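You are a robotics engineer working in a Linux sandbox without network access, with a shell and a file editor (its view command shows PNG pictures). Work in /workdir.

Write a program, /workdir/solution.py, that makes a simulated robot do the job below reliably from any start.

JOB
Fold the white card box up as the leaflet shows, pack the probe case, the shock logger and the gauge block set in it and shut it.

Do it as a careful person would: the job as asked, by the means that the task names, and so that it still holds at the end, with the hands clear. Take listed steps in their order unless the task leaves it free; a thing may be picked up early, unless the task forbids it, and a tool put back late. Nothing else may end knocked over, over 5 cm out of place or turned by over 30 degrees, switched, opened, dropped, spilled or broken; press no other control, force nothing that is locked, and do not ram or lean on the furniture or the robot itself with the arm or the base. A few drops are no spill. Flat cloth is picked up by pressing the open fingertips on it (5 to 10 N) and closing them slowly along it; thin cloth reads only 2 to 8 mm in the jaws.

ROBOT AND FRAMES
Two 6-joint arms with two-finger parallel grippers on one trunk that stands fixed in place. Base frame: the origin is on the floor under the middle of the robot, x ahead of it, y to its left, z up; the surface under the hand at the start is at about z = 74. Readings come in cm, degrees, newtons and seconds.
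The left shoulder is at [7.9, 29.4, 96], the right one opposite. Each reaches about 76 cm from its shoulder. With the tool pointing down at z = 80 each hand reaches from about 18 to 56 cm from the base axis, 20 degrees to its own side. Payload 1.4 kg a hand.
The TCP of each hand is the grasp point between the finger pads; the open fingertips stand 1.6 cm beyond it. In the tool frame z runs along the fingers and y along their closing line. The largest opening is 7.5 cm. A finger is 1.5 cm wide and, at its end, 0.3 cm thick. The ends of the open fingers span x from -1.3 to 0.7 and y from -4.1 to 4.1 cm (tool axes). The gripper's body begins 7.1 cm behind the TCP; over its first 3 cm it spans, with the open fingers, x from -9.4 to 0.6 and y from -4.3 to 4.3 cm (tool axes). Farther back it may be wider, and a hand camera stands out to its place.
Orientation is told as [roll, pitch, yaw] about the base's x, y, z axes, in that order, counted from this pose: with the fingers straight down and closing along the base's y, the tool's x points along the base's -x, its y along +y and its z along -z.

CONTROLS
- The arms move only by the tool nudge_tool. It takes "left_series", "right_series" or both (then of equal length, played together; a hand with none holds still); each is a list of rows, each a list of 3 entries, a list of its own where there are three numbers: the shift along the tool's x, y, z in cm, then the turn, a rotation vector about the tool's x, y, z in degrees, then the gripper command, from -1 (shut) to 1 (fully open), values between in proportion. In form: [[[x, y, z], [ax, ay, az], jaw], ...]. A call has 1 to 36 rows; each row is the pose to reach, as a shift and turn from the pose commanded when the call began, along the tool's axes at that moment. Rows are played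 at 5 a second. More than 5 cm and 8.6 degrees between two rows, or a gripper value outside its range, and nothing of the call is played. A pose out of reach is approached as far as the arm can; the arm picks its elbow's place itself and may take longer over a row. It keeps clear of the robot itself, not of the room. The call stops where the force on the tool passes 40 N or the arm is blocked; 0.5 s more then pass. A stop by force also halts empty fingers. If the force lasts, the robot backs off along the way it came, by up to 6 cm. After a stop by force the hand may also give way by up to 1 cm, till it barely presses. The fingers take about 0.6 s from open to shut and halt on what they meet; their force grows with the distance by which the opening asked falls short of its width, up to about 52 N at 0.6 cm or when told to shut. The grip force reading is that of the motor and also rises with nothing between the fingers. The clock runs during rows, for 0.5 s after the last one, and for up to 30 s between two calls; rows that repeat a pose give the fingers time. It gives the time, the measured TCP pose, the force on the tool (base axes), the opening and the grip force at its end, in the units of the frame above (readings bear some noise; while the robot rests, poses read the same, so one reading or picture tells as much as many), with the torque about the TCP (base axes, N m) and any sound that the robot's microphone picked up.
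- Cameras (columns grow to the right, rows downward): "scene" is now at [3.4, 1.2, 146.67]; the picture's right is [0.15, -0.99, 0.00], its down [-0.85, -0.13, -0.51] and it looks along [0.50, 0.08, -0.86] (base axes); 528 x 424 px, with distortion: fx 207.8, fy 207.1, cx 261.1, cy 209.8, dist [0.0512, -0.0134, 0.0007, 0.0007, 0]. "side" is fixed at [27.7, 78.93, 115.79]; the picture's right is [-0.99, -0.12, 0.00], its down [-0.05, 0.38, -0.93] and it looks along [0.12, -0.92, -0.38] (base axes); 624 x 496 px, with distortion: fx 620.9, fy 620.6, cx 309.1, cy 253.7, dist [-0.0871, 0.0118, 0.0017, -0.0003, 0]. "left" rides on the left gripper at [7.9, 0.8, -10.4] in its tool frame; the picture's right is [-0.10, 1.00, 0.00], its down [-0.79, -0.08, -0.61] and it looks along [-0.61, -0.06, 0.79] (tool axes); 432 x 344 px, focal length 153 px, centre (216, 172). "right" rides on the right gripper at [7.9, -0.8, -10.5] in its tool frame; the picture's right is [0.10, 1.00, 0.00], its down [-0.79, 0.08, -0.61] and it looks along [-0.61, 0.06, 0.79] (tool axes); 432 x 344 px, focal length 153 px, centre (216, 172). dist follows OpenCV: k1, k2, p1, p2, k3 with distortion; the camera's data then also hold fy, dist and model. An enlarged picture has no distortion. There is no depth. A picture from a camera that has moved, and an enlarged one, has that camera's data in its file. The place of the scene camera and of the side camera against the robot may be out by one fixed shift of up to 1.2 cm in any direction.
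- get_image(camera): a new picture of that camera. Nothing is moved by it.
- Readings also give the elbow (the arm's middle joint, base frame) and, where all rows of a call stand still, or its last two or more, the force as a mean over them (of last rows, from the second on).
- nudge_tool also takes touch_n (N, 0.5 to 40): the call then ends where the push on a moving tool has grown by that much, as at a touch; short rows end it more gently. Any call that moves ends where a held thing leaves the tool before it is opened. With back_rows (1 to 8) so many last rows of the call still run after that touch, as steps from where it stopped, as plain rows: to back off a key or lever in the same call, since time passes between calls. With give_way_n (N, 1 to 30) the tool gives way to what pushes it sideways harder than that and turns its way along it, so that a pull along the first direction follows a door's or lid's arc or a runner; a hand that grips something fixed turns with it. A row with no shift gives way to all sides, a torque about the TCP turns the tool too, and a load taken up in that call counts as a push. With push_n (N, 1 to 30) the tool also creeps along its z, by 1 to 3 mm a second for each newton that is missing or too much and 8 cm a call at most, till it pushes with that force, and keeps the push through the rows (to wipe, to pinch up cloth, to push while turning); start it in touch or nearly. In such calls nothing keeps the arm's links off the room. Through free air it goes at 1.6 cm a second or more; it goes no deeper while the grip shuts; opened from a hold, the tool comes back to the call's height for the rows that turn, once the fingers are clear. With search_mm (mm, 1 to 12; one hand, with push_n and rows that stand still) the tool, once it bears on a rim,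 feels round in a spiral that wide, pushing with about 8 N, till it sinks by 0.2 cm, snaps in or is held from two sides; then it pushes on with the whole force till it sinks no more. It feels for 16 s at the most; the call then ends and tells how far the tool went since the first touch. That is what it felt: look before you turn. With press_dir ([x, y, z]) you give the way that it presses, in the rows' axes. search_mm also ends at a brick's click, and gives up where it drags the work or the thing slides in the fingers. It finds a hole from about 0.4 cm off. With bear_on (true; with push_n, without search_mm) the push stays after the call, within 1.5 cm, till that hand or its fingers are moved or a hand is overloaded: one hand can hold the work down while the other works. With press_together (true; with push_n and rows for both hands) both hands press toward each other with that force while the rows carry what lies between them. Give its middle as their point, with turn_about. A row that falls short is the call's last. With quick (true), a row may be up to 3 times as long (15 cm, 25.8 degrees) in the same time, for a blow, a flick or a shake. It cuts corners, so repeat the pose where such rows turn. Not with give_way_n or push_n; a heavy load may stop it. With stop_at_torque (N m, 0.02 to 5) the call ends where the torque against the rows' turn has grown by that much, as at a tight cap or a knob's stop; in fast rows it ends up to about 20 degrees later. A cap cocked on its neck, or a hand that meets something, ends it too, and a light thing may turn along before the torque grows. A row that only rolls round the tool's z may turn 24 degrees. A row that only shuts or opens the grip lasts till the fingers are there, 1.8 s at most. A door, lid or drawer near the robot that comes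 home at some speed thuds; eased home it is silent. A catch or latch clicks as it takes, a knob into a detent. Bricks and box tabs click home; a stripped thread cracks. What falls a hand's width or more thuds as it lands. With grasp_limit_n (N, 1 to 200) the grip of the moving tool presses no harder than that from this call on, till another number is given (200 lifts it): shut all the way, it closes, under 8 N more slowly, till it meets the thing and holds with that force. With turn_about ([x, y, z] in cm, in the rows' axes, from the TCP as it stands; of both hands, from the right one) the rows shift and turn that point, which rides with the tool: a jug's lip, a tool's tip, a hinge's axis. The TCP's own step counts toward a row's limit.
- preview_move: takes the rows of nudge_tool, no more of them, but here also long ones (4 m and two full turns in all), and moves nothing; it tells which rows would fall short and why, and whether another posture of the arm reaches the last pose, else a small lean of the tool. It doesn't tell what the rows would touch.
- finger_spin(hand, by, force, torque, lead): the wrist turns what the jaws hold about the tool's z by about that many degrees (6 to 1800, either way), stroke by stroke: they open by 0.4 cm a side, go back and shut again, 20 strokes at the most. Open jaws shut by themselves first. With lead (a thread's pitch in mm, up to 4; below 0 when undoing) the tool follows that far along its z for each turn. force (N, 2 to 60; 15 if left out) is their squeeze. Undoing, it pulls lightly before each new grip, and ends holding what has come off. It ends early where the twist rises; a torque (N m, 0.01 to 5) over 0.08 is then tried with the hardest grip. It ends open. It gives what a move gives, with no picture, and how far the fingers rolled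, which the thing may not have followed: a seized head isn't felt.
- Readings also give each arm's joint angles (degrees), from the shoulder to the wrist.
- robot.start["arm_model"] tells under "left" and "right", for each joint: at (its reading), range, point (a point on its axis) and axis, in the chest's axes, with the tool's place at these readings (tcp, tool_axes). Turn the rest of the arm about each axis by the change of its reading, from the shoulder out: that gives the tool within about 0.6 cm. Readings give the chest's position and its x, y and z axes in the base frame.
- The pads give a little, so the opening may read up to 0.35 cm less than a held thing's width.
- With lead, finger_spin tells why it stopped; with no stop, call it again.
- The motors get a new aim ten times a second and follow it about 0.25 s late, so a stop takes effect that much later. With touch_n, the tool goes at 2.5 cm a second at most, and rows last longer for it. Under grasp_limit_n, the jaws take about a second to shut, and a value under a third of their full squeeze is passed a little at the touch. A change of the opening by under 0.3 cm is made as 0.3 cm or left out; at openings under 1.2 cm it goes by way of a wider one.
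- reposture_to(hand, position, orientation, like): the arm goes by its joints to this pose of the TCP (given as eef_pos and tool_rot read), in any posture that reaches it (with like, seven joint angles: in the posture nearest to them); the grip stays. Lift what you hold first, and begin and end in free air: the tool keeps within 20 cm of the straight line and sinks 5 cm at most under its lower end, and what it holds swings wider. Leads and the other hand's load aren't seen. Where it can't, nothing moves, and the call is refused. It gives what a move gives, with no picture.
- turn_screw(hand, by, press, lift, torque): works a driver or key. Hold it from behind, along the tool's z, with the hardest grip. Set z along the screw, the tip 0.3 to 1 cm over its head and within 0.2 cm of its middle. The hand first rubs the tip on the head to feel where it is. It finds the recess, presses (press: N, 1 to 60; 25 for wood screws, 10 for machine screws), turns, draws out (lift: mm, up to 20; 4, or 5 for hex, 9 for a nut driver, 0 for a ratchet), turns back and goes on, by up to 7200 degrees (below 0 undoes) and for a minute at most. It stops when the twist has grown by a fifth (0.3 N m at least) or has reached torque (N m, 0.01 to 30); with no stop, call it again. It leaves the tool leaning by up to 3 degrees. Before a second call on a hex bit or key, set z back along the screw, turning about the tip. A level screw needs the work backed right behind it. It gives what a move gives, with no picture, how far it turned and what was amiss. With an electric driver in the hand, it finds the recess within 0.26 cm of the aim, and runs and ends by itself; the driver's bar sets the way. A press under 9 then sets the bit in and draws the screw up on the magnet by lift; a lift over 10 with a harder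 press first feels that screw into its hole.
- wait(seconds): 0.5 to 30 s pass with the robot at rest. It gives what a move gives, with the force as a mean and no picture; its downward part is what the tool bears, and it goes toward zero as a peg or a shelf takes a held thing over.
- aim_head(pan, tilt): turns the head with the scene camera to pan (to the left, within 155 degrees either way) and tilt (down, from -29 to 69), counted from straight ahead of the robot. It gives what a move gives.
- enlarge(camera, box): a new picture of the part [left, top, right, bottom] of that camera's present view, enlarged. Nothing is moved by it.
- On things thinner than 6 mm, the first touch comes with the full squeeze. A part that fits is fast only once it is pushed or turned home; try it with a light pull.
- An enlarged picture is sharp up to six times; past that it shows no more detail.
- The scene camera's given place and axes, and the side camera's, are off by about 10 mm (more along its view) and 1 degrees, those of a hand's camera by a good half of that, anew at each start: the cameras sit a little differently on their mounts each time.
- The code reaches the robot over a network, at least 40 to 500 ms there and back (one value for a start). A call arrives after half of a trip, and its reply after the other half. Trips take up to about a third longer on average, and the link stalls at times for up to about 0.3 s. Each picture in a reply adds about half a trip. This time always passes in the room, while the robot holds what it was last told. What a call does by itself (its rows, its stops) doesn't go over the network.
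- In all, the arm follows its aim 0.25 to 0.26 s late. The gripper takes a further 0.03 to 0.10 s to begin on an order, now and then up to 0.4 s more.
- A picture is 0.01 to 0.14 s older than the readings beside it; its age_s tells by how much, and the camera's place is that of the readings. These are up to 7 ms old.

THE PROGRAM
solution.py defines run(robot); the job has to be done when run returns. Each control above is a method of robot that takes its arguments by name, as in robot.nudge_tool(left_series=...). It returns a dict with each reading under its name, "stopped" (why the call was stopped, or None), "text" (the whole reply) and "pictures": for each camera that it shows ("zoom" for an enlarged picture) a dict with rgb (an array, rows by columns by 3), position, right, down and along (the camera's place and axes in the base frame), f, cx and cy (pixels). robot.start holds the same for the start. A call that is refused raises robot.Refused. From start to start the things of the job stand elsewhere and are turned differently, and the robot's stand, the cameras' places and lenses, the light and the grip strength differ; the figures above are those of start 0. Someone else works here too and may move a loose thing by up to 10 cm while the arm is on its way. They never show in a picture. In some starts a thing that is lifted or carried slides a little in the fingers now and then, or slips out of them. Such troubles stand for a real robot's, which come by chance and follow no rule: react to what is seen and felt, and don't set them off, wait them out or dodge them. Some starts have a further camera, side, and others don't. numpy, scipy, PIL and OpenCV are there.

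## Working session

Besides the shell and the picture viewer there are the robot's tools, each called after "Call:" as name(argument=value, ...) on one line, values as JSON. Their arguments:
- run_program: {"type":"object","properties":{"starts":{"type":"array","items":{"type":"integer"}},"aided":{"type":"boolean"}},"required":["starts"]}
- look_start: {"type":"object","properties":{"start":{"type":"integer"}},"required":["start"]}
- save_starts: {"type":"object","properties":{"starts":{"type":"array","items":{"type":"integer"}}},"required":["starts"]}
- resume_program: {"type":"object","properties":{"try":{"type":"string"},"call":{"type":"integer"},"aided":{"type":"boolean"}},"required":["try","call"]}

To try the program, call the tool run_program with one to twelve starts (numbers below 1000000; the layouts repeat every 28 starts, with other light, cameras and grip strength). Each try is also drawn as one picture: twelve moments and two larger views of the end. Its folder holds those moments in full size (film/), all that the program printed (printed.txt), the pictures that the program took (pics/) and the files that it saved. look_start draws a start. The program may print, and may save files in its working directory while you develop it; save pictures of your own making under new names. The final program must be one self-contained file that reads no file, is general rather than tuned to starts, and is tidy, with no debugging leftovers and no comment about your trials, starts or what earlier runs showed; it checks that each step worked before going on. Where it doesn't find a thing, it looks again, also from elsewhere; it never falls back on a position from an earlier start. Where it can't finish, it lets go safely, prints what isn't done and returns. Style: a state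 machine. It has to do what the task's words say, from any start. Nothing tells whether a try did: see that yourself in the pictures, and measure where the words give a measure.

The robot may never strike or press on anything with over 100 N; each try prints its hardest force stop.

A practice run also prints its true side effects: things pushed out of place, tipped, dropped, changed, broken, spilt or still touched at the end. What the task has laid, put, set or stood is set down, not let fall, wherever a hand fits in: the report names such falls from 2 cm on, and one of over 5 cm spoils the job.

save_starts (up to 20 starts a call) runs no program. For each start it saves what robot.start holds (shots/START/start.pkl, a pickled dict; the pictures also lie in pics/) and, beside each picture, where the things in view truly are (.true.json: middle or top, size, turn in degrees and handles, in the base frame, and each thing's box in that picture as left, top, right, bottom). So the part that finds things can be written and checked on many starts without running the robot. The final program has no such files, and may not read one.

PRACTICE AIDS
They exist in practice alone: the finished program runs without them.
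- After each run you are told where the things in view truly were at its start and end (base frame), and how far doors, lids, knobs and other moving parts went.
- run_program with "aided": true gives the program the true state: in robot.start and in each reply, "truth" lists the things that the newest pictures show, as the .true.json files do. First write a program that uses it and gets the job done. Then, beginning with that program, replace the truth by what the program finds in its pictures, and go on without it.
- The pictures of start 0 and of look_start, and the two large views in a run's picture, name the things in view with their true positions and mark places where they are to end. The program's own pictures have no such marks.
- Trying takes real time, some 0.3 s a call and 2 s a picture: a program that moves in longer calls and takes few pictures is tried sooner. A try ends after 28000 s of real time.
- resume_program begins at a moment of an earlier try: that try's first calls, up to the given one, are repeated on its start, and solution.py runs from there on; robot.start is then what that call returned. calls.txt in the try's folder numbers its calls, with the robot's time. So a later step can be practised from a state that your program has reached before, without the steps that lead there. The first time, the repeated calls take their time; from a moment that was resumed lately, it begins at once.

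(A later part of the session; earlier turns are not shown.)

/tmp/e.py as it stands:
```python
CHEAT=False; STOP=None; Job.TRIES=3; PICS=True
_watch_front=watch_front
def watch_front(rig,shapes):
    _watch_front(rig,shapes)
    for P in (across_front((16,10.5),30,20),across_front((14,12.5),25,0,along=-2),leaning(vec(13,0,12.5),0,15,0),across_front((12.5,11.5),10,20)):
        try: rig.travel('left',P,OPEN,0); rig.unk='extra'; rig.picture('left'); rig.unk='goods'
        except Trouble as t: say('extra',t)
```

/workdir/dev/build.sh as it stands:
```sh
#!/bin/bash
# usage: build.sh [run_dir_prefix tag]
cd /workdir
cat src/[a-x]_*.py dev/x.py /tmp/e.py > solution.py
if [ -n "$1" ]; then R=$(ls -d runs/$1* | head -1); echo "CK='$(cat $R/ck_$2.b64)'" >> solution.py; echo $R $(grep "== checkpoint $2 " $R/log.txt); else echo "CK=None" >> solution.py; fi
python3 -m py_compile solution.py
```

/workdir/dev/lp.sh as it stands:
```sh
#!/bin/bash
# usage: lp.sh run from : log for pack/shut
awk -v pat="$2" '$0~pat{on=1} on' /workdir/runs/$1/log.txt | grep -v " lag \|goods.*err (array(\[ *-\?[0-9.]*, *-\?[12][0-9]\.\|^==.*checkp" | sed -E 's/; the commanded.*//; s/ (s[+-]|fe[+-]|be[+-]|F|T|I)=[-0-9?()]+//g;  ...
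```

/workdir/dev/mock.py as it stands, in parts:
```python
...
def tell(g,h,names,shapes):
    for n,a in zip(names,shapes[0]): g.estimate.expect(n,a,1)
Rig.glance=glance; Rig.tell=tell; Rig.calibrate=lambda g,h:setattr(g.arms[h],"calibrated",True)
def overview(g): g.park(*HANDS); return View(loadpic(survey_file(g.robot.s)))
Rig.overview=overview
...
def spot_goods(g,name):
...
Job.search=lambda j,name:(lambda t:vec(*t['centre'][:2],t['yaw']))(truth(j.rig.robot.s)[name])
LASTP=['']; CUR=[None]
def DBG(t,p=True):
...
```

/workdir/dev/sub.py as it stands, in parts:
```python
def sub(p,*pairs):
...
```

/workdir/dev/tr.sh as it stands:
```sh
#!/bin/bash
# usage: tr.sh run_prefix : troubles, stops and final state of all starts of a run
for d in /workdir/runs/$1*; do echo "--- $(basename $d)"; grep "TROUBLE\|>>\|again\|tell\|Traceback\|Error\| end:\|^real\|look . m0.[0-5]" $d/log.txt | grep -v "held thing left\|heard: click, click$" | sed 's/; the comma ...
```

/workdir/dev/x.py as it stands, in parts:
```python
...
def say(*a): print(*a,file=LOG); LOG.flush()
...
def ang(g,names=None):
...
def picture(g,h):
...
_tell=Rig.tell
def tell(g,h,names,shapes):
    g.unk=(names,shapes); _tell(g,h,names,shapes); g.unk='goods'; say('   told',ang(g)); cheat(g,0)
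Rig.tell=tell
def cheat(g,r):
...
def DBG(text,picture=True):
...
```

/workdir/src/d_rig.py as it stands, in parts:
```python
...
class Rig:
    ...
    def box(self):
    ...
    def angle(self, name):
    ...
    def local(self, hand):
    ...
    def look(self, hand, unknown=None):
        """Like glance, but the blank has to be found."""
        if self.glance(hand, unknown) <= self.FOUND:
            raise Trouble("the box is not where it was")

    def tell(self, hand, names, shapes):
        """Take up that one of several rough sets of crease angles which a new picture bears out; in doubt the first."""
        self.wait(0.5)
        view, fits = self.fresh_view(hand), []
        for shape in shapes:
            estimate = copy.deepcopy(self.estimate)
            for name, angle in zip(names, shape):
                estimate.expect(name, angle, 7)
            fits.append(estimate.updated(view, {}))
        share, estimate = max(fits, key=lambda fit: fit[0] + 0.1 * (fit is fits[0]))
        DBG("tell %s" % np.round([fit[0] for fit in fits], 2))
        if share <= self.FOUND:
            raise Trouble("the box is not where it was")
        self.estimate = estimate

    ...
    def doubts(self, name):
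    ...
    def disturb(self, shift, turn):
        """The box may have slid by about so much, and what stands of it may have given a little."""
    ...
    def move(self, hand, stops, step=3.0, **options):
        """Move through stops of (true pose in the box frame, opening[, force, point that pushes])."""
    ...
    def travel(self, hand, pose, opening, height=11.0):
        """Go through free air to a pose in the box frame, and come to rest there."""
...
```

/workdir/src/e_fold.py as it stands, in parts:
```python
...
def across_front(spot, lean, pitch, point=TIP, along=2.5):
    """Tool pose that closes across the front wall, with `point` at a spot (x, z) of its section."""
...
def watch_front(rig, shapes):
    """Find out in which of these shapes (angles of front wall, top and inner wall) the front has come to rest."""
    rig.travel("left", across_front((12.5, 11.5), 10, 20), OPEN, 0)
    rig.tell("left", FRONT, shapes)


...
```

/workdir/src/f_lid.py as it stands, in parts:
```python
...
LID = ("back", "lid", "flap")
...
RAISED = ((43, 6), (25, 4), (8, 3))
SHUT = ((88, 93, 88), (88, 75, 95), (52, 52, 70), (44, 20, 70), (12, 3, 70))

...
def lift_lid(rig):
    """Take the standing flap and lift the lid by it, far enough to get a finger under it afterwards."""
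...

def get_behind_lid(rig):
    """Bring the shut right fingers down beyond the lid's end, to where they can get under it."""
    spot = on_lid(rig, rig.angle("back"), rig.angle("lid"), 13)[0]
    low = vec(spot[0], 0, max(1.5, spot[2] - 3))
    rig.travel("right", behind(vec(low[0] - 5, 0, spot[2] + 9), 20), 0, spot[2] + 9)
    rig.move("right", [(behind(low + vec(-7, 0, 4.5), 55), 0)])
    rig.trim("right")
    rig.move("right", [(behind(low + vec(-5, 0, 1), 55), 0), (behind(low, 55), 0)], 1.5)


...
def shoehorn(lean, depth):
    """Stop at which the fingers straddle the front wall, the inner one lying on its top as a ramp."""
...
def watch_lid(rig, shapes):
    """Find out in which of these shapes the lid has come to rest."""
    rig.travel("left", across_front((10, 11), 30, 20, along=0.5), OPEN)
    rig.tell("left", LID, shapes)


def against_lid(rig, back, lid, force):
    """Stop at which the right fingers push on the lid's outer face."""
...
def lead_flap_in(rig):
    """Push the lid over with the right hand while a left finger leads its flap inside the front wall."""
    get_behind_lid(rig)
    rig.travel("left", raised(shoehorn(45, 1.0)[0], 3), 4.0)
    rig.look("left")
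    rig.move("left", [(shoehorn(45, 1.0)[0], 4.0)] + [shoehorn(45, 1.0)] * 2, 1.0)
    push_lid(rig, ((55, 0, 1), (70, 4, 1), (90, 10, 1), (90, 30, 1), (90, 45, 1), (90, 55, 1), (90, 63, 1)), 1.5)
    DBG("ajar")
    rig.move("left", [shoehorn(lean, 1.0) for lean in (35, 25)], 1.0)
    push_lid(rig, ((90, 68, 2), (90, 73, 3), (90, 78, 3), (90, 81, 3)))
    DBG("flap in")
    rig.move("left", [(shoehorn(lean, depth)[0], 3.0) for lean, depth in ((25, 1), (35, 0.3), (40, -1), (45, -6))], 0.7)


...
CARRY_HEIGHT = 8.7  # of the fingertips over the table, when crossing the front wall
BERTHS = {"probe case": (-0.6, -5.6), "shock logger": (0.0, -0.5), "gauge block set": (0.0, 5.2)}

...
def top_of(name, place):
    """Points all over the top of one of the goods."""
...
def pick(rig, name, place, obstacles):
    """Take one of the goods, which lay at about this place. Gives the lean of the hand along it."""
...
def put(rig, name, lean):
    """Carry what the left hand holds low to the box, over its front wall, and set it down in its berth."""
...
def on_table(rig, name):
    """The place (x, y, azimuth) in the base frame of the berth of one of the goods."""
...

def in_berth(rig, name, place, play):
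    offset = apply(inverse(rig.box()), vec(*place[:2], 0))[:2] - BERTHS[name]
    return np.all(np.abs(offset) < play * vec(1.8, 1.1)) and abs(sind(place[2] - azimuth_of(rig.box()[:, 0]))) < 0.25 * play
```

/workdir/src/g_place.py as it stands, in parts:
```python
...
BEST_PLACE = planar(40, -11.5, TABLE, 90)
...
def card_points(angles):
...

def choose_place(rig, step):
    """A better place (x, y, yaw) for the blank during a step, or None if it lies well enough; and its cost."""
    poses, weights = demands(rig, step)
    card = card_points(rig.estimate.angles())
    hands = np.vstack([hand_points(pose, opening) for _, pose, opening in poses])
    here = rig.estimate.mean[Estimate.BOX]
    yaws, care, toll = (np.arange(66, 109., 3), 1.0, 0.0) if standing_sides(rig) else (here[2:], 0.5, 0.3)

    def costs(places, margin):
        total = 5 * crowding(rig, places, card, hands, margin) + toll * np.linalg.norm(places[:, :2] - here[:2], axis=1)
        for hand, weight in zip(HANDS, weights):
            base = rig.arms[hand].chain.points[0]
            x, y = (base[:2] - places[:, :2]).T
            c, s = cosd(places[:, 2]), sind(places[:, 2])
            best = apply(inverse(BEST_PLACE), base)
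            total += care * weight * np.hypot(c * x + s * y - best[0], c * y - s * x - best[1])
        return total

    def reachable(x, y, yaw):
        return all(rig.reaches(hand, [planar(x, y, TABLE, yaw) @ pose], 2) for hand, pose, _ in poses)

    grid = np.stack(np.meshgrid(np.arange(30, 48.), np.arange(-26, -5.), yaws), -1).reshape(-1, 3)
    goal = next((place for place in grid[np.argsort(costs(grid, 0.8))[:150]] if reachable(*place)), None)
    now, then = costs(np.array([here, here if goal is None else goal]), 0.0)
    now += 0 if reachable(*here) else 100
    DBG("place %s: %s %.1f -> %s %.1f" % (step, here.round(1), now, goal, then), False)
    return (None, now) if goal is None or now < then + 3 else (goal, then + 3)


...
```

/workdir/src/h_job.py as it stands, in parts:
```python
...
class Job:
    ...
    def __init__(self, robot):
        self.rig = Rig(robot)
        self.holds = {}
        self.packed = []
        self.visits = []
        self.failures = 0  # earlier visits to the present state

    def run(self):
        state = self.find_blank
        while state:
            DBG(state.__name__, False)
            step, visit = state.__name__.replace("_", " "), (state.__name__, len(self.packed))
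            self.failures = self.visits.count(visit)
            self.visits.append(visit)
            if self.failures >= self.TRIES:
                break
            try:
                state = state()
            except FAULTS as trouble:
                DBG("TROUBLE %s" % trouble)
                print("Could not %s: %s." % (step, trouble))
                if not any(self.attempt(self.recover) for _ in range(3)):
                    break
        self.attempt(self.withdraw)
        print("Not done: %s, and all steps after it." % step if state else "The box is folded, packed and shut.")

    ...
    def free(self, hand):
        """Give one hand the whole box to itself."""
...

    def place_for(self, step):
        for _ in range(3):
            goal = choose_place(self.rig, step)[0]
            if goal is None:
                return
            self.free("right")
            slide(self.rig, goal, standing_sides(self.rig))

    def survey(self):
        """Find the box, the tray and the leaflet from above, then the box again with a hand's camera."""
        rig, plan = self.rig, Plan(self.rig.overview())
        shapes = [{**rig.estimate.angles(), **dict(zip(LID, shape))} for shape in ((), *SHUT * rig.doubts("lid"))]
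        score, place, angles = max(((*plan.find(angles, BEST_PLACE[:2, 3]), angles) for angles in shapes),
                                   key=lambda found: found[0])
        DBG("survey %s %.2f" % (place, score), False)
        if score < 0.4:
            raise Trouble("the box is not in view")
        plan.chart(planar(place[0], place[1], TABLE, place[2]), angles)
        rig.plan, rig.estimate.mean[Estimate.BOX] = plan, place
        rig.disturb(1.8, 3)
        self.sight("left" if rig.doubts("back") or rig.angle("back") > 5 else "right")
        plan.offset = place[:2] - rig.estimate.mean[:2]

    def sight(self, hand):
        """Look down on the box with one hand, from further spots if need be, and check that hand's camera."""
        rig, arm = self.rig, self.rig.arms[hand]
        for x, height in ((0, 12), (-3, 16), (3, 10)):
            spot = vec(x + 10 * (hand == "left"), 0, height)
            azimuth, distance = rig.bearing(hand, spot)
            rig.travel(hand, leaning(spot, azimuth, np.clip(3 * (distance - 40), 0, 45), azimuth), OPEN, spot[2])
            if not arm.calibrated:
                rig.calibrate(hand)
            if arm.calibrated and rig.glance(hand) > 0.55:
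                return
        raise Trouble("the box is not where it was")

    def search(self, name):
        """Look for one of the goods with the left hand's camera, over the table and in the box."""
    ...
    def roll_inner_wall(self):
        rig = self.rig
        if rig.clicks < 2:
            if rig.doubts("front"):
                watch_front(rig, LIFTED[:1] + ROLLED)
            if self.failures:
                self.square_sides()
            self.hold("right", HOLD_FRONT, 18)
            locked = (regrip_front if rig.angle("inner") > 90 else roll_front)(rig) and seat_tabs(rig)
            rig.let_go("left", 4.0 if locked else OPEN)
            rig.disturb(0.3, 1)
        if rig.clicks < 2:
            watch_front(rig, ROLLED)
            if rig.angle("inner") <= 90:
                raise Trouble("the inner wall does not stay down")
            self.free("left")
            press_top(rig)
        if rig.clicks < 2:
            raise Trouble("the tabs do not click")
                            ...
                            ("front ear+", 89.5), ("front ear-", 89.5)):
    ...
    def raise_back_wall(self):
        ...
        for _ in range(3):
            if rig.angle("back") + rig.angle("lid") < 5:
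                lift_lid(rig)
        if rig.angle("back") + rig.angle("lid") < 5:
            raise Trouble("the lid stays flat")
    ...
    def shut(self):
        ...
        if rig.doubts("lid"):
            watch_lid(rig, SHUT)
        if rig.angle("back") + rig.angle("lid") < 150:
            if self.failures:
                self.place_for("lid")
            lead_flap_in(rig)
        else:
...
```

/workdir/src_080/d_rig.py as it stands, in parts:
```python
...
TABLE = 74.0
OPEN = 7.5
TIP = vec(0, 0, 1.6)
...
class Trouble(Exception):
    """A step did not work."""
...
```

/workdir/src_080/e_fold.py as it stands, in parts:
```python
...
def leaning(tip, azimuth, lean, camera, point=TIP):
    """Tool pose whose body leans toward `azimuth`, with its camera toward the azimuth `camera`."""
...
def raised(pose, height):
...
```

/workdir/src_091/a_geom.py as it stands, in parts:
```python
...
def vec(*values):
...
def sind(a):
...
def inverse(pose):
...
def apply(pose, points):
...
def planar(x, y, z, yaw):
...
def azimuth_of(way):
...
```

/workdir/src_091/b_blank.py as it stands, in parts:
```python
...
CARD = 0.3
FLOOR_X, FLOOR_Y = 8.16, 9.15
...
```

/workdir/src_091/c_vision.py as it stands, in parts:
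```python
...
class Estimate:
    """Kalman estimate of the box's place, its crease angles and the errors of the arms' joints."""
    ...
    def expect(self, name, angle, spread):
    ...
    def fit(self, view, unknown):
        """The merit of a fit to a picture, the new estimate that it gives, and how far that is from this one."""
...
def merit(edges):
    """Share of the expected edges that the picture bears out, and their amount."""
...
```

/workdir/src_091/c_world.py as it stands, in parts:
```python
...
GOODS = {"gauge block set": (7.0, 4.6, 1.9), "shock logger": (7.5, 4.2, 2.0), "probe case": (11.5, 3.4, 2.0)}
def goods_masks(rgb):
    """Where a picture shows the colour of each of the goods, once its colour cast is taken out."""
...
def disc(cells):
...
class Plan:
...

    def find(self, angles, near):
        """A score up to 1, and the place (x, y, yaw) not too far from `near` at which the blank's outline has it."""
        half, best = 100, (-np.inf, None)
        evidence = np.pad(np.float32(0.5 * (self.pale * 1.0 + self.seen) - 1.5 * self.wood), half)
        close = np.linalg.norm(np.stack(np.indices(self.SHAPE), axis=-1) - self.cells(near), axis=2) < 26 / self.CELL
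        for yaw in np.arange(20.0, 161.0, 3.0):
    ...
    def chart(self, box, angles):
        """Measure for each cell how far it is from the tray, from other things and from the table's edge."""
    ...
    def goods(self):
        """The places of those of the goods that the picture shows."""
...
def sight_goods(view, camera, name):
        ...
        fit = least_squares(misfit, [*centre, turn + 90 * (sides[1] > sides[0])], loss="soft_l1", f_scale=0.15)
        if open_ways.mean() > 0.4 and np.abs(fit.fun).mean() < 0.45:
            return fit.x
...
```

```bash
cd /workdir && export OMP_NUM_THREADS=1 OPENBLAS_NUM_THREADS=1 && cp -r src src_092 && cat > /tmp/p.py <<'E'
exec(open('/workdir/dev/sub.py').read())
sub('src/c_world.py',
'''    def find(self, angles, near):
        """A score up to 1, and the place (x, y, yaw) not too far from `near` at which the blank's outline has it."""''',
'''    def find(self, angles, near, radius):
        """A score up to 1, and the place (x, y, yaw) round `near` at which the blank's outline has it."""''',
'axis=2) < 26 / self.CELL','axis=2) < radius / self.CELL',
'np.abs(fit.fun).mean() < 0.45','np.abs(fit.fun).mean() < 0.6')
sub('src/d_rig.py',
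'''        """Take up that one of several rough sets of crease angles which a new picture bears out; in doubt the first."""''',
'''        """Take up that one of several rough sets of crease angles which a new picture bears out, and give its merit."""''',
'''            raise Trouble("the box is not where it was")
        self.estimate = estimate
''','''            raise Trouble("the box is not where it was")
        self.estimate = estimate
        return share
''')
sub('src/e_fold.py','across_front((12.5, 11.5), 10, 20), OPEN, 0)','across_front((16, 10.5), 30, 20), OPEN, 0)')
sub('src/f_lid.py',
'SHUT = ((88, 93, 88), (88, 75, 95), (52, 52, 70), (44, 20, 70), (12, 3, 70))',
'SHUT = ((88, 93, 88), (88, 75, 95), (85, 53, 62), (52, 52, 58), (44, 20, 65))',
'''    """Find out in which of these shapes the lid has come to rest."""
    rig.travel("left", across_front((10, 11), 30, 20, along=0.5), OPEN)
    rig.tell("left", LID, shapes)
''','''    """Find out in which of these shapes the lid has come to rest, and give the merit of that."""
    rig.travel("left", across_front((14, 11.5), 35, 20, along=0.5), OPEN)
    return rig.tell("left", LID, shapes)


def lid_swing(rig):
    """How far the lid has come from lying flat; 180 degrees when it is shut."""
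    return rig.angle("back") + rig.angle("lid")
''',
'''    get_behind_lid(rig)
    rig.travel("left", raised(shoehorn(45, 1.0)[0], 3), 4.0)
    rig.look("left")
    rig.move("left", [(shoehorn(45, 1.0)[0], 4.0)] + [shoehorn(45, 1.0)] * 2, 1.0)
''','''    if lid_swing(rig) < 75:
        get_behind_lid(rig)
    else:
        rig.travel("right", against_lid(rig, 55, 0, 0)[0], 0, 24)
    rig.travel("left", shoehorn(45, -6)[0], 5.5)
    rig.look("left")
    rig.move("left", [(shoehorn(45, 1.0)[0], 5.5)] + [shoehorn(45, 1.0)] * 3, 1.0)
    if apply(rig.local("left"), TIP)[2] > 5.5:
        raise Trouble("the fingers are not astride the front wall")
    leans = (35, 25) if rig.angle("flap") > 62 else (35, 25, 15, 15, 25)
''',
'for lean in (35, 25)], 1.0)','for lean in leans], 1.0)',
'(90, 78, 3), (90, 81, 3)))','(90, 78, 3), (90, 81, 3), (90, 82, 4)))',
'(-0.6, -5.6), "shock logger": (0.0, -0.5), "gauge block set": (0.0, 5.2)}','(-0.6, -5.4), "shock logger": (0.0, -0.4), "gauge block set": (0.0, 5.1)}',
'''def in_berth(rig, name, place, play):
    offset = apply(inverse(rig.box()), vec(*place[:2], 0))[:2] - BERTHS[name]
    return np.all(np.abs(offset) < play * vec(1.8, 1.1)) and abs(sind(place[2] - azimuth_of(rig.box()[:, 0]))) < 0.25 * play
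''','''def in_berth(rig, name, play):
    """Look whether the colour of one of the goods covers its berth, give or take `play`, and no other part of the box."""
    rig.travel("left", leaning(vec(*BERTHS[name], 9), 0, 30, 0), 5.0, 9)
    rig.look("left")
    view, size = rig.picture("left"), np.array(GOODS[name])
    camera = inverse(rig.box()) @ view.camera
    mask = cv2.morphologyEx(goods_masks(view.rgb)[name].astype(np.uint8) & view.usable, cv2.MORPH_OPEN, disc(1))
    rays = view.rays(camera, np.argwhere(mask)[:, ::-1])
    rays = rays[rays[:, 2] < -0.1]
    depth = (CARD + size[2] - camera[2, 3]) / rays[:, 2]
    spots = camera[:2, 3] + depth[:, None] * rays[:, :2]
    shares = (depth / view.f) ** 2 / -rays[:, 2] / size[:2].prod()
    inside = np.all(np.abs(spots - BERTHS[name]) < size[:2] / 2 + play * vec(2, 1), axis=1)
    astray = ~inside & (np.abs(spots).max(axis=1) < FLOOR_Y + 2)
    DBG("berth %.2f %.2f" % (shares[inside].sum(), shares[astray].sum()), False)
    return shares[inside].sum() > 0.35 and shares[astray].sum() < 0.12
''')
sub('src/g_place.py',
'''def choose_place(rig, step):
    """A better place (x, y, yaw) for the blank during a step, or None if it lies well enough; and its cost."""''',
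'''def choose_place(rig, step, effort=3.0):
    """A place (x, y, yaw) for the blank during a step that is worth the effort of sliding, or None; and its cost."""''',
'now < then + 3 else (goal, then + 3)','now < then + effort else (goal, then + effort)')
sub('src/h_job.py',
'''    def place_for(self, step):
        for _ in range(3):
            goal = choose_place(self.rig, step)[0]''','''    def place_for(self, step, effort=3.0):
        for _ in range(3):
            goal = choose_place(self.rig, step, effort)[0]''',
'''        shapes = [{**rig.estimate.angles(), **dict(zip(LID, shape))} for shape in ((), *SHUT * rig.doubts("lid"))]
        score, place, angles = max(((*plan.find(angles, BEST_PLACE[:2, 3]), angles) for angles in shapes),
                                   key=lambda found: found[0])
        DBG("survey %s %.2f" % (place, score), False)
        if score < 0.4:
            raise Trouble("the box is not in view")
        plan.chart(planar(place[0], place[1], TABLE, place[2]), angles)
        rig.plan, rig.estimate.mean[Estimate.BOX] = plan, place
        rig.disturb(1.8, 3)
        self.sight("left" if rig.doubts("back") or rig.angle("back") > 5 else "right")
        plan.offset = place[:2] - rig.estimate.mean[:2]
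''','''        near, radius, least = (BEST_PLACE[:2, 3], 26, 0.4) if self.last_seen is None else (self.last_seen, 13, 0.25)
        shapes = [{**rig.estimate.angles(), **dict(zip(LID, shape))} for shape in ((), *SHUT * rig.doubts("lid"))]
        score, place, angles = max(((*plan.find(angles, near, radius), angles) for angles in shapes),
                                   key=lambda found: found[0])
        DBG("survey %s %.2f" % (place, score), False)
        if score < least:
            raise Trouble("the box is not in view")
        plan.chart(planar(place[0], place[1], TABLE, place[2]), angles)
        rig.plan, rig.estimate.mean[Estimate.BOX] = plan, place
        rig.disturb(1.8, 3)
        self.sight("left" if rig.doubts("back") or rig.angle("back") > 5 else "right")
        plan.offset = place[:2] - rig.estimate.mean[:2]
''',
'''        self.packed = []
''','''        self.packed = []
        self.last_seen = None  # where the box was before the latest trouble
''',
'''                print("Could not %s: %s." % (step, trouble))
                if not any''','''                print("Could not %s: %s." % (step, trouble))
                if state != self.find_blank:
                    self.last_seen = self.rig.box()[:2, 3]
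                if not any''',
'''        for x, height in ((0, 12), (-3, 16), (3, 10)):
            spot = vec(x + 10 * (hand == "left"), 0, height)
''','''        ahead = 0 if hand == "right" else 10 if len(self.packed) < len(BERTHS) else 16
        for x, height in ((0, 12), (-3, 16), (3, 10)):
            spot = vec(ahead + x, 0, height)
''',
'''            if rig.angle("back") + rig.angle("lid") < 5:
                lift_lid(rig)
        if rig.angle("back") + rig.angle("lid") < 5:''','''            if lid_swing(rig) < 5:
                lift_lid(rig)
        if lid_swing(rig) < 5:''',
'''        if self.failures:
            self.place_for("lid")
        self.free("left")
        places = {**rig.plan.goods(), **{other: on_table(rig, other) for other in self.packed}}
        obstacles = [top_of(other, place) for other, place in places.items() if other != name]
        obstacles = np.vstack(obstacles + [apply(rig.box(), card_points(rig.estimate.angles()))])
        put(rig, name, pick(rig, name, places[name] if name in places else self.search(name), obstacles))
        rig.look("left")
        place = spot_goods(rig, name)
        if place is None or not in_berth(rig, name, place, 1 + 0.5 * self.failures):
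            raise Trouble("the %s is not in its place" % name)
''','''        if self.failures:
            self.place_for("lid", 10)
        self.free("left")
        play = 1.2 + 0.5 * self.failures
        if not (self.failures and in_berth(rig, name, play)):
            places = {**rig.plan.goods(), **{other: on_table(rig, other) for other in self.packed}}
            obstacles = [top_of(other, place) for other, place in places.items() if other != name]
            obstacles = np.vstack(obstacles + [apply(rig.box(), card_points(rig.estimate.angles()))])
            put(rig, name, pick(rig, name, places[name] if name in places else self.search(name), obstacles))
            if not in_berth(rig, name, play):
                raise Trouble("the %s is not in its place" % name)
''',
'''        if rig.angle("back") + rig.angle("lid") < 150:
            if self.failures:
                self.place_for("lid")
''','''        if lid_swing(rig) < 155:
            if self.failures:
                self.place_for("lid", 50)
''',
'''        watch_lid(rig, SHUT)
        DBG("end")
        if rig.angle("back") + rig.angle("lid") < 174:
            raise Trouble("the lid stands open")
''','''        share = watch_lid(rig, SHUT)
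        DBG("end")
        if share < 0.65 or lid_swing(rig) < 174:
            raise Trouble("the lid is not seen to be shut")
''')
sub('dev/x.py',"g.unk=(names,shapes); _tell(g,h,names,shapes); g.unk='goods'; say('   told',ang(g)); cheat(g,0)","g.unk=(names,shapes); r=_tell(g,h,names,shapes); g.unk='goods'; say('   told',ang(g)); return cheat(g,r)")
sub('dev/mock.py',"g.estimate.expect(n,a,1)\n","g.estimate.expect(n,a,1)\n    return 1\n","LASTP=['']","def in_berth(g,name,play): g.travel('left',leaning(vec(*BERTHS[name],9),0,30,0),5.0,9); return True\nLASTP=['']")
E
python3 /tmp/p.py && echo "CHEAT=False; STOP=None; Job.TRIES=3; PICS=True" > /tmp/e.py
grep -n "\.find(" dev/*.py | head; grep -H "tell.*\(B=8\|L=9\)" runs/09*/log.txt | cut -c1-80; time python3 dev/mock.py 21 26
```

```text
dev/plan.py:11:    sc,pl=P.find(FLAT,vec(40,-15)); P.chart(planar(pl[0],pl[1],74,pl[2]),FLAT); b=truth(s)['white card box']
dev/sv.py:30:        sc,pl=P.find(FLAT,vec(40,-15)); box=planar(pl[0],pl[1],74,pl[2]); P.chart(box,FLAT)
runs/091_start32/log.txt:1211 #562 tell [0.89 0.9  0.39 0.36 0.3 ]: l [12.7 -0. 
runs/092_start36/log.txt:1314 #644 tell [0.89 0.9  0.43 0.43 0.34]: l [13.3  1.1
runs/092_start39/log.txt:1366 #640 tell [0.38 0.57 0.55 0.5  0.4 ]: l [10.3  0.4
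runs/092_start39/log.txt:1439 #668 tell [0.59 0.61 0.42 0.44 0.35]: l [34.  -2.2
The box is folded, packed and shut.
21 t763 side+(40 -14 87) front(40 -14 87) front(40 -14 87) lid(40 -11 90) | fold_back_ears:r stand 0.8 fold_wings_and_flap:r stand 0.6 10s
The box is folded, packed and shut.
26 t789 side+(44 -12 104) side-(40 -11 90) front(38 -14 87) front(38 -14 87) front(38 -14 87) back ear+(42 -10 93) | fold_front_ears:l stand 0.1 roll_inner_wall:l stand 0.7 11s
real	0m21.119s
user	0m19.198s
sys	0m1.678s
```

```bash
cd /workdir && sed -i 's/P.find(FLAT,vec(40,-15))/P.find(FLAT,vec(40,-15),26)/' dev/plan.py dev/sv.py && dev/build.sh
```

```text
(no output)
```

Call:
run_program(starts=[49,50,51,54], aided=true)

```text
start 49: the program ran to its end; ended at 1369 s after 585 calls; force stops 0; side effects: none; picture: runs/093_start49/film.png
truly, at the start (base frame, cm): white card box middle [37.4, -18.6, 74.1], turned 149.0 degrees; probe case middle [34.2, 13.3, 75.4], turned -84.0 degrees; white card box inside top [37.3, -18.7, 74.3], turned 149.0 degrees; shock logger middle [26.6, 12.2, 75.4], turned -77.0 degrees; gauge block set middle [41.8, 14.5, 75.3], turned -79.0 degrees; goods tray middle [34.2, 13.3, 74.5], turned -81.0 degrees; white card box right side middle [27.5, -12.6, 74.1], turned to 0.0 degrees (shut 90.0, open 0.0); white card box right front ear middle [33.0, -3.4, 74.1], turned to -0.0 degrees (shut 90.0, open 0.0); white card box front wall middle [42.9, -9.5, 74.1], turned to -0.0 degrees (shut 90.0, open 0.0); white card box right back ear middle [22.0, -21.6, 74.1], turned to 0.0 degrees (shut 90.0, open 0.0); white card box wall top middle [44.3, -7.1, 74.1], turned to -0.0 degrees (shut 90.0, open 0.0); white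 card box back wall middle [31.9, -27.7, 74.1], turned to -0.0 degrees (shut 90.0, open 0.0); white card box inner wall middle [45.7, -4.7, 74.1], turned to 0.0 degrees (shut 90.0, open 0.0); white card box left side middle [47.4, -24.6, 74.1], turned to 0.0 degrees (shut 90.0, open 0.0); white card box left front ear middle [52.9, -15.3, 74.1], turned to -0.0 degrees (shut 90.0, open 0.0); white card box right lid wing middle [17.5, -31.1, 74.1], turned to 0.0 degrees (shut 90.0, open 0.0)
truly, at the end (base frame, cm): white card box middle [42.4, -10.5, 74.1], turned 179.0 degrees; probe case middle [47.9, -10.9, 75.3], turned -91.0 degrees; white card box inside top [42.3, -10.7, 74.3], turned 179.0 degrees; shock logger middle [43.1, -10.4, 75.3], turned -91.0 degrees; goods tray middle [34.1, 13.3, 74.5], turned -81.0 degrees
truly, parts that move: white card box right side turns from 90 (shut) to 0 (open) degrees: 0 at the start, 0 to 148.4 on the way, 89.4 at the end; white card box right front ear turns from 90 (shut) to 0 (open) degrees: -0 at the start, -28.1 to 153 on the way, 89.6 at the end; white card box front wall turns from 90 (shut) to 0 (open) degrees: -0 at the start, -0.1 to 90.6 on the way, 89.5 at the end; white card box right back ear turns from 90 (shut) to 0 (open) degrees: 0 at the start, -28.4 to 154.9 on the way, 90.1 at the end; white card box wall top turns from 90 (shut) to 0 (open) degrees: -0 at the start, -0.3 to 98 on the way, 82.9 at the end; white card box back wall turns from 90 (shut) to 0 (open) degrees: -0 at the start, -0.5 to 90.6 on the way, 87.6 at the end; white card box inner wall turns from 90 (shut) to 0 (open) degrees: 0 at the start, -1.2 to 101.4 on the way, 96.2 at the end; white card box left side turns from 90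 (shut) to 0 (open) degrees: 0 at the start, 0 to 149.3 on the way, 89.4 at the end
The box is folded, packed and shut.

start 50: the program ran to its end; ended at 1389 s after 620 calls; force stops 2, the hardest at 40 N; side effects: none; picture: runs/093_start50/film.png
truly, at the start (base frame, cm): white card box middle [38.8, -15.6, 74.1], turned 148.0 degrees; probe case middle [39.3, 13.1, 75.4], turned 96.0 degrees; white card box inside top [38.7, -15.7, 74.3], turned 148.0 degrees; shock logger middle [47.0, 14.3, 75.4], turned 103.0 degrees; gauge block set middle [31.7, 11.9, 75.3], turned 101.0 degrees; goods tray middle [39.3, 13.1, 74.5], turned 99.0 degrees; white card box right front ear middle [34.7, -0.3, 74.1], turned to -0.0 degrees (shut 90.0, open 0.0); white card box right side middle [29.0, -9.4, 74.1], turned to 0.0 degrees (shut 90.0, open 0.0); white card box right back ear middle [23.4, -18.4, 74.1], turned to 0.0 degrees (shut 90.0, open 0.0); white card box back wall middle [33.2, -24.6, 74.1], turned to -0.0 degrees (shut 90.0, open 0.0); white card box inner wall middle [47.4, -1.9, 74.1], turned to 0.0 degrees (shut 90.0, open 0.0); white card box wall top middle [45.9, -4.2, 74.1], turned to -0.0 degrees (shut 90.0, open 0.0); white card box right lid wing middle [18.6, -27.8, 74.1], turned to 0.0 degrees (shut 90.0, open 0.0); white card box front wall middle [44.4, -6.6, 74.1], turned to -0.0 degrees (shut 90.0, open 0.0); white card box lid middle [27.8, -33.1, 74.1], turned to 0.0 degrees (shut 90.0, open 0.0); white card box left side middle [48.6, -21.7, 74.1], turned to 0.0 degrees (shut 90.0, open 0.0)
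truly, at the end (base frame, cm): white card box middle [41.0, -8.3, 74.1], turned -179.0 degrees; probe case middle [46.5, -6.8, 75.3], turned 89.0 degrees; white card box inside top [41.0, -8.5, 74.3], turned -179.0 degrees; shock logger middle [41.7, -7.6, 75.3], turned 91.0 degrees; gauge block set middle [36.1, -7.6, 75.2], turned 92.0 degrees
truly, parts that move: white card box right front ear turns from 90 (shut) to 0 (open) degrees: -0 at the start, -29.6 to 154.6 on the way, 89.6 at the end; white card box right side turns from 90 (shut) to 0 (open) degrees: 0 at the start, 0 to 148.8 on the way, 89.5 at the end; white card box right back ear turns from 90 (shut) to 0 (open) degrees: 0 at the start, -30.1 to 150.4 on the way, 89.4 at the end; white card box back wall turns from 90 (shut) to 0 (open) degrees: -0 at the start, -0.5 to 90.5 on the way, 86.8 at the end; white card box inner wall turns from 90 (shut) to 0 (open) degrees: 0 at the start, 0 to 105.1 on the way, 95 at the end; white card box wall top turns from 90 (shut) to 0 (open) degrees: -0 at the start, -0.3 to 98.1 on the way, 84.1 at the end; white card box right lid wing turns from 90 (shut) to 0 (open) degrees: 0 at the start, 0 to 157.9 on the way, 93.1 at the end; white card box front wall turns from 90 (shut) to 0 (open) degrees: -0 at the start, -0.2 to 90.6 on the way, 89.4 at the end
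Could not shut: the lid is not seen to be shut.
Could not shut: the lid is not seen to be shut.
Could not shut: the lid is not seen to be shut.
Not done: shut, and all steps after it.

start 51: the program ran to its end; ended at 1208 s after 557 calls; force stops 0; side effects: none; picture: runs/093_start51/film.png
truly, at the start (base frame, cm): white card box middle [46.5, -13.2, 74.1], turned 150.0 degrees; probe case middle [46.3, 16.3, 75.4], turned 106.0 degrees; white card box inside top [46.4, -13.3, 74.3], turned 150.0 degrees; shock logger middle [53.5, 18.8, 75.4], turned 113.0 degrees; gauge block set middle [39.0, 13.7, 75.3], turned 111.0 degrees; white card box right back ear middle [31.1, -16.5, 74.1], turned to 0.0 degrees (shut 90.0, open 0.0); white card box right side middle [36.4, -7.4, 74.1], turned to 0.0 degrees (shut 90.0, open 0.0); white card box right lid wing middle [26.8, -26.1, 74.1], turned to 0.0 degrees (shut 90.0, open 0.0); white card box back wall middle [41.2, -22.4, 74.1], turned to -0.0 degrees (shut 90.0, open 0.0); white card box right front ear middle [41.8, 1.9, 74.1], turned to -0.0 degrees (shut 90.0, open 0.0); white card box lid middle [36.1, -31.1, 74.1], turned to 0.0 degrees (shut 90.0, open 0.0); goods tray middle [46.3, 16.3, 74.5], turned 109.0 degrees; white card box front wall middle [51.8, -3.9, 74.1], turned to -0.0 degrees (shut 90.0, open 0.0); white card box wall top middle [53.2, -1.5, 74.1], turned to -0.0 degrees (shut 90.0, open 0.0); white card box inner wall middle [54.5, 0.9, 74.1], turned to -0.0 degrees (shut 90.0, open 0.0); white card box left back ear middle [51.2, -28.1, 74.1], turned to 0.0 degrees (shut 90.0, open 0.0)
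truly, at the end (base frame, cm): white card box middle [40.2, -10.3, 74.1], turned -178.0 degrees; probe case middle [45.9, -10.3, 75.3], turned 92.0 degrees; white card box inside top [40.2, -10.5, 74.3], turned -178.0 degrees; shock logger middle [41.0, -9.9, 75.3], turned 92.0 degrees; gauge block set middle [35.3, -9.7, 75.2], turned 92.0 degrees
truly, parts that move: white card box right back ear turns from 90 (shut) to 0 (open) degrees: 0 at the start, -36.8 to 150.8 on the way, 89.7 at the end; white card box right side turns from 90 (shut) to 0 (open) degrees: 0 at the start, 0 to 150.6 on the way, 89.5 at the end; white card box right lid wing turns from 90 (shut) to 0 (open) degrees: 0 at the start, 0 to 153.1 on the way, 90 at the end; white card box back wall turns from 90 (shut) to 0 (open) degrees: -0 at the start, -0.6 to 90.5 on the way, 87.6 at the end; white card box right front ear turns from 90 (shut) to 0 (open) degrees: -0 at the start, -36.3 to 151.7 on the way, 89.6 at the end; white card box lid turns from 90 (shut) to 0 (open) degrees: 0 at the start, -0.5 to 93.9 on the way, 93.9 at the end; white card box front wall turns from 90 (shut) to 0 (open) degrees: -0 at the start, -0.1 to 90.9 on the way, 89.4 at the end; white card box wall top turns from 90 (shut) to 0 (open) degrees: -0 at the start, -0.4 to 97.6 on the way, 83.9 at the end
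The box is folded, packed and shut.

start 54: the program ran to its end; ended at 1157 s after 519 calls; force stops 0; side effects: none; picture: runs/093_start54/film.png
truly, at the start (base frame, cm): white card box middle [48.6, -9.6, 74.1], turned -167.0 degrees; probe case middle [45.9, 22.5, 75.4], turned -178.0 degrees; white card box inside top [48.7, -9.8, 74.3], turned -167.0 degrees; shock logger middle [45.3, 30.2, 75.4], turned -171.0 degrees; gauge block set middle [46.6, 14.8, 75.3], turned -173.0 degrees; white card box right front ear middle [34.9, -1.8, 74.1], turned to -0.0 degrees (shut 90.0, open 0.0); white card box right side middle [37.3, -12.3, 74.1], turned to 0.0 degrees (shut 90.0, open 0.0); goods tray middle [45.9, 22.5, 74.5], turned -175.0 degrees; white card box front wall middle [46.2, 0.7, 74.1], turned to -0.0 degrees (shut 90.0, open 0.0); white card box inner wall middle [45.0, 6.1, 74.1], turned to 0.0 degrees (shut 90.0, open 0.0); white card box wall top middle [45.6, 3.4, 74.1], turned to -0.0 degrees (shut 90.0, open 0.0); white card box right back ear middle [39.8, -22.6, 74.1], turned to 0.0 degrees (shut 90.0, open 0.0); white card box back wall middle [51.1, -20.0, 74.1], turned to -0.0 degrees (shut 90.0, open 0.0); white card box left front ear middle [57.5, 3.5, 74.1], turned to -0.0 degrees (shut 90.0, open 0.0); white card box left side middle [59.9, -7.0, 74.1], turned to 0.0 degrees (shut 90.0, open 0.0); white card box right lid wing middle [43.1, -32.5, 74.1], turned to 0.0 degrees (shut 90.0, open 0.0)
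truly, at the end (base frame, cm): white card box middle [39.6, -10.9, 74.1], turned -178.0 degrees; probe case middle [45.3, -10.6, 75.3], turned 92.0 degrees; white card box inside top [39.7, -11.1, 74.3], turned -178.0 degrees; shock logger middle [40.4, -10.1, 75.3], turned 93.0 degrees; gauge block set middle [34.7, -10.5, 75.2], turned 92.0 degrees; goods tray middle [45.9, 22.5, 74.5], turned -175.0 degrees
truly, parts that move: white card box right front ear turns from 90 (shut) to 0 (open) degrees: -0 at the start, -32.3 to 151.4 on the way, 89.6 at the end; white card box right side turns from 90 (shut) to 0 (open) degrees: 0 at the start, 0 to 149.5 on the way, 89.2 at the end; white card box front wall turns from 90 (shut) to 0 (open) degrees: -0 at the start, -0.2 to 90.6 on the way, 89.5 at the end; white card box inner wall turns from 90 (shut) to 0 (open) degrees: 0 at the start, -0.7 to 110.7 on the way, 98.4 at the end; white card box wall top turns from 90 (shut) to 0 (open) degrees: -0 at the start, -0.3 to 97.3 on the way, 80.6 at the end; white card box right back ear turns from 90 (shut) to 0 (open) degrees: 0 at the start, -32.8 to 147.1 on the way, 89.6 at the end; white card box back wall turns from 90 (shut) to 0 (open) degrees: -0 at the start, -0.3 to 90.5 on the way, 87.4 at the end; white card box left front ear turns from 90 (shut) to 0 (open) degrees: -0 at the start, -49.4 to 156.6 on the way, 89.6 at the end
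The box is folded, packed and shut.
```

```bash
cd /workdir && dev/tr.sh 093 150 | grep -v "arm was blocked" | head -70; dev/lp.sh 093_start50 "checkpoint shut" 210 | head -50
```

```text
--- 093_start49
620 #264 tell [0.68 0.33 0.37]: F=51(0) T=44(23) I=4(0) fe+=91(98) fe-=92(97) 
1193 #494 tell [0.77 0.77 0.69]: I=96(92) B=44(10) L=6?(0) fl=66? w+=94? w-=97?
== again pack
== again pack
1348 #583 tell [0.92 0.93 0.44 0.47 0.41]: I=96(92) B=88?(43) L=93(6) fl=86(67) w+=94 w-=97
1348 #584 end: I=96(93) B=88? L=93 fl=86 w+=94 w-=97
real 2375 t 1368
--- 093_start50
576 #255 tell [0.68 0.49 0.42]: F=48(0) T=42(25) I=3(0) fe+=92(96) fe-=92(98) 
   >> #365 stopped in row 7 (right hand): the force on the tool passed its limit at 40 N 
   >> #446 stopped in row 3 (left hand): the force on the tool passed its limit at 40 N 
1093 #472 tell [0.82 0.81 0.79]: I=95(91) B=43(9) L=7?(0) fl=71? w+=93? w-=85?
== again pack
== again pack
1243 #570 tell [0.94 0.93 0.74 0.43 0.4 ]: F=89(92) B=87?(42) L=86(-1) fl=91(72) w+=93 w-=88
1243 #571 end: I=95(92) B=87? L=86 fl=91(87) w+=93 w-=88
1243 #572 TROUBLE the lid is not seen to be shut: I=95(92) B=87? L=86 fl=91(87) w+=93 w-=88
== again shut
1300 #591 tell [0.91 0.9  0.69 0.42 0.4 ]: I=95(92) B=87? L=85(88) fl=92(87) w+=93 w-=88
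1300 #592 end: I=95(92) B=87?(83) L=85(88) fl=92(88) w+=93 w-=88
1300 #593 TROUBLE the lid is not seen to be shut: I=95(92) B=87?(83) L=85(88) fl=92(88) w+=93 w-=88
== again shut
1358 #611 tell [0.91 0.91 0.67 0.42 0.41]: I=95(92) B=87?(83) L=85 fl=91(88) w+=93 w-=88
1358 #612 end: I=95(92) B=87?(83) L=85(89) fl=91(88) w+=93 w-=88
1358 #613 TROUBLE the lid is not seen to be shut: I=95(92) B=87?(83) L=85(89) fl=91(88) w+=93 w-=88
== again shut
real 2385 t 1388
--- 093_start51
592 #266 tell [0.76 0.38 0.43]: F=50(0) T=41(25) be+=-17 fe-=102(106) be-=-37(-26)
1054 #465 tell [0.85 0.86 0.83]: B=43(9) L=7?(0) fl=70? w+=90? w-=98?
== again pack
== again pack
1188 #555 tell [0.94 0.94 0.44 0.46 0.45]: F=89(93) B=88?(42) L=94(0) fl=86(71) w+=90 w-=98
1188 #556 end: F=89(93) B=88? L=94 fl=86 w+=90 w-=98
real 2224 t 1207
--- 093_start54
563 #243 tell [0.69 0.37 0.42]: F=50(0) T=43(25) I=4(0) fe+=90(96) fe-=93(99) 
997 #428 tell [0.89 0.9  0.9 ]: I=98(93) B=43(10) L=7?(0) fl=69? w+=93? w-=94?
== again pack
== again pack
1138 #517 tell [0.96 0.95 0.48 0.47 0.45]: F=90(93) I=98(95) B=87?(42) L=93(8) fl=87(70) be+=90?(86) w+=92 w-=94
1138 #518 end: I=98(95) B=87? L=93 fl=87 be+=90?(86) w+=92 w-=94
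real 2117 t 1157
1203 #552 look l m0.83 twice box 40.2 -10.1 y92 (+0.3 -0.5 -1)| B=42 L=7(-1) fl=71 w+=93 w-=85
1213 #555 ajar: l [7.7 0.1 2.8] [5.6 0.1 4.8] w2.9 g0 F[1 1 0] r [ 0.7 1.1 10.8] [ 0.7 1.1 10.8] w0.0 g37 F[-1 1 2] B=90(42) L=59(-1) fl=71 w+=93 w-=87
1217 #558 flap in: l [7.8 0.3 3.3] [6.1 0.3 4.1] w1.9 g0 F[ 1 0 -1] r [1.8 1.1 7.4] [1.8 1.1 7.4] w0.0 g37 F[0 3 5] B=90(42) L=78(-1) fl=108(72) w+=93 w-=87
1223 #561 lid down: l [12.2 0. 7.2] [10. 0. 9.4] w3.0 g0 F[ 0 -2 0] r [1.9 1.1 6.2] [1.9 1.1 6.2] w0.0 g37 F[-3 3 6] B=90(42) L=84(-1) fl=94(72) w+=93 w-=88
1243 #570 tell [0.94 0.93 0.74 0.43 0.4 ]: l [16. 0.2 9. ] [ 9.9 0.3 13.3] w7.5 g0 F[ 0 0 -1] B=87?(42) L=86(-1) fl=91(72) w+=93 w-=88
 told box 40.2 -9.4 y92 (+0.3 -0.5 -1)| B=87? L=86 fl=91(87) w+=93 w-=88
1243 #571 end: l [16. 0.3 8.9] [ 9.9 0.3 13.3] w7.5 g0 F[ 0 0 -1] B=87? L=86 fl=91(87) w+=93 w-=88
1243 #572 TROUBLE the lid is not seen to be shut: l [16. 0.3 8.9] [ 9.9 0.3 13.3] w7.5 g0 F[ 0 0 -1] B=87? L=86 fl=91(87) w+=93 w-=88
1264 #576 survey [38.4 -9.2 92. ] 0.84
1270 #579 look l m0.86 box 40.2 -9.4 y92 (+0.1 -0.2 -1)| B=87? L=86 fl=91(87) w+=93 w-=88
== again shut
1279 #583 lid down: l [18.7 -0. 12.2] [12.7 4.5 12.1] w7.5 g0 F[1 0 0] r [2.1 2.2 6.1] [2.1 2.2 6.1] w0.0 g40 F[-4 4 10] B=90(84) L=84(88) fl=94(87) w+=93 w-=88?
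1300 #591 tell [0.91 0.9 0.69 0.42 0.4 ]: l [16.4 0.9 9. ] [10.3 0.9 13.3] w7.5 g0 F[ 0 -1 0] B=87? L=85(88) fl=92(87) w+=93 w-=88
 told box 40.6 -8.9 y91 (+0.5 -0.4 +0)| B=87?(83) L=85(88) fl=92(88) w+=93 w-=88
1300 #592 end: l [16.3 0.9 9.1] [10.2 0.9 13.4] w7.5 g0 F[ 0 -1 0] B=87?(83) L=85(88) fl=92(88) w+=93 w-=88
1300 #593 TROUBLE the lid is not seen to be shut: l [16.3 0.9 9.1] [10.2 0.9 13.4] w7.5 g0 F[ 0 -1 0] B=87?(83) L=85(88) fl=92(88) w+=93 w-=88
1323 #597 survey [38.8 -8.8 89. ] 0.83
1327 #599 look l m0.86 box 40.6 -8.9 y91 (+0.1 -0.3 -1)| B=87?(83) L=85(88) fl=92(88) w+=93 w-=88
== again shut
1336 #602 lid down: l [18.6 -0.6 12.2] [12.4 3.8 12.2] w7.5 g0 F[1 0 0] r [2. 2.1 6.1] [2. 2.1 6.1] w0.0 g38 F[-5 1 15] B=90(83) L=84(88) fl=94(88) w+=93 w-=88?
1358 #611 tell [0.91 0.91 0.67 0.42 0.41]: l [16.3 0.7 9.1] [10.1 0.8 13.4] w7.5 g0 F[-1 -1 0] B=87?(83) L=85 fl=91(88) w+=93 w-=88
 told box 41.0 -8.3 y91 (+0.5 -0.5 -1)| B=87?(83) L=85(89) fl=91(88) w+=93 w-=88
1358 #612 end: l [16.2 0.7 9.2] [10.1 0.8 13.5] w7.5 g0 F[-1 -1 0] B=87?(83) L=85(89) fl=91(88) w+=93 w-=88
1358 #613 TROUBLE the lid is not seen to be shut: l [16.2 0.7 9.2] [10.1 0.8 13.5] w7.5 g0 F[-1 -1 0] B=87?(83) L=85(89) fl=91(88) w+=93 w-=88
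1379 #617 survey [38.8 -8.4 92. ] 0.83
1383 #619 look l m0.87 box 41.0 -8.3 y91 (-0.2 -0.4 -1)| B=87?(83) L=85(89) fl=91(87) w+=93 w-=88
== again shut
real 2385 t 1388
```

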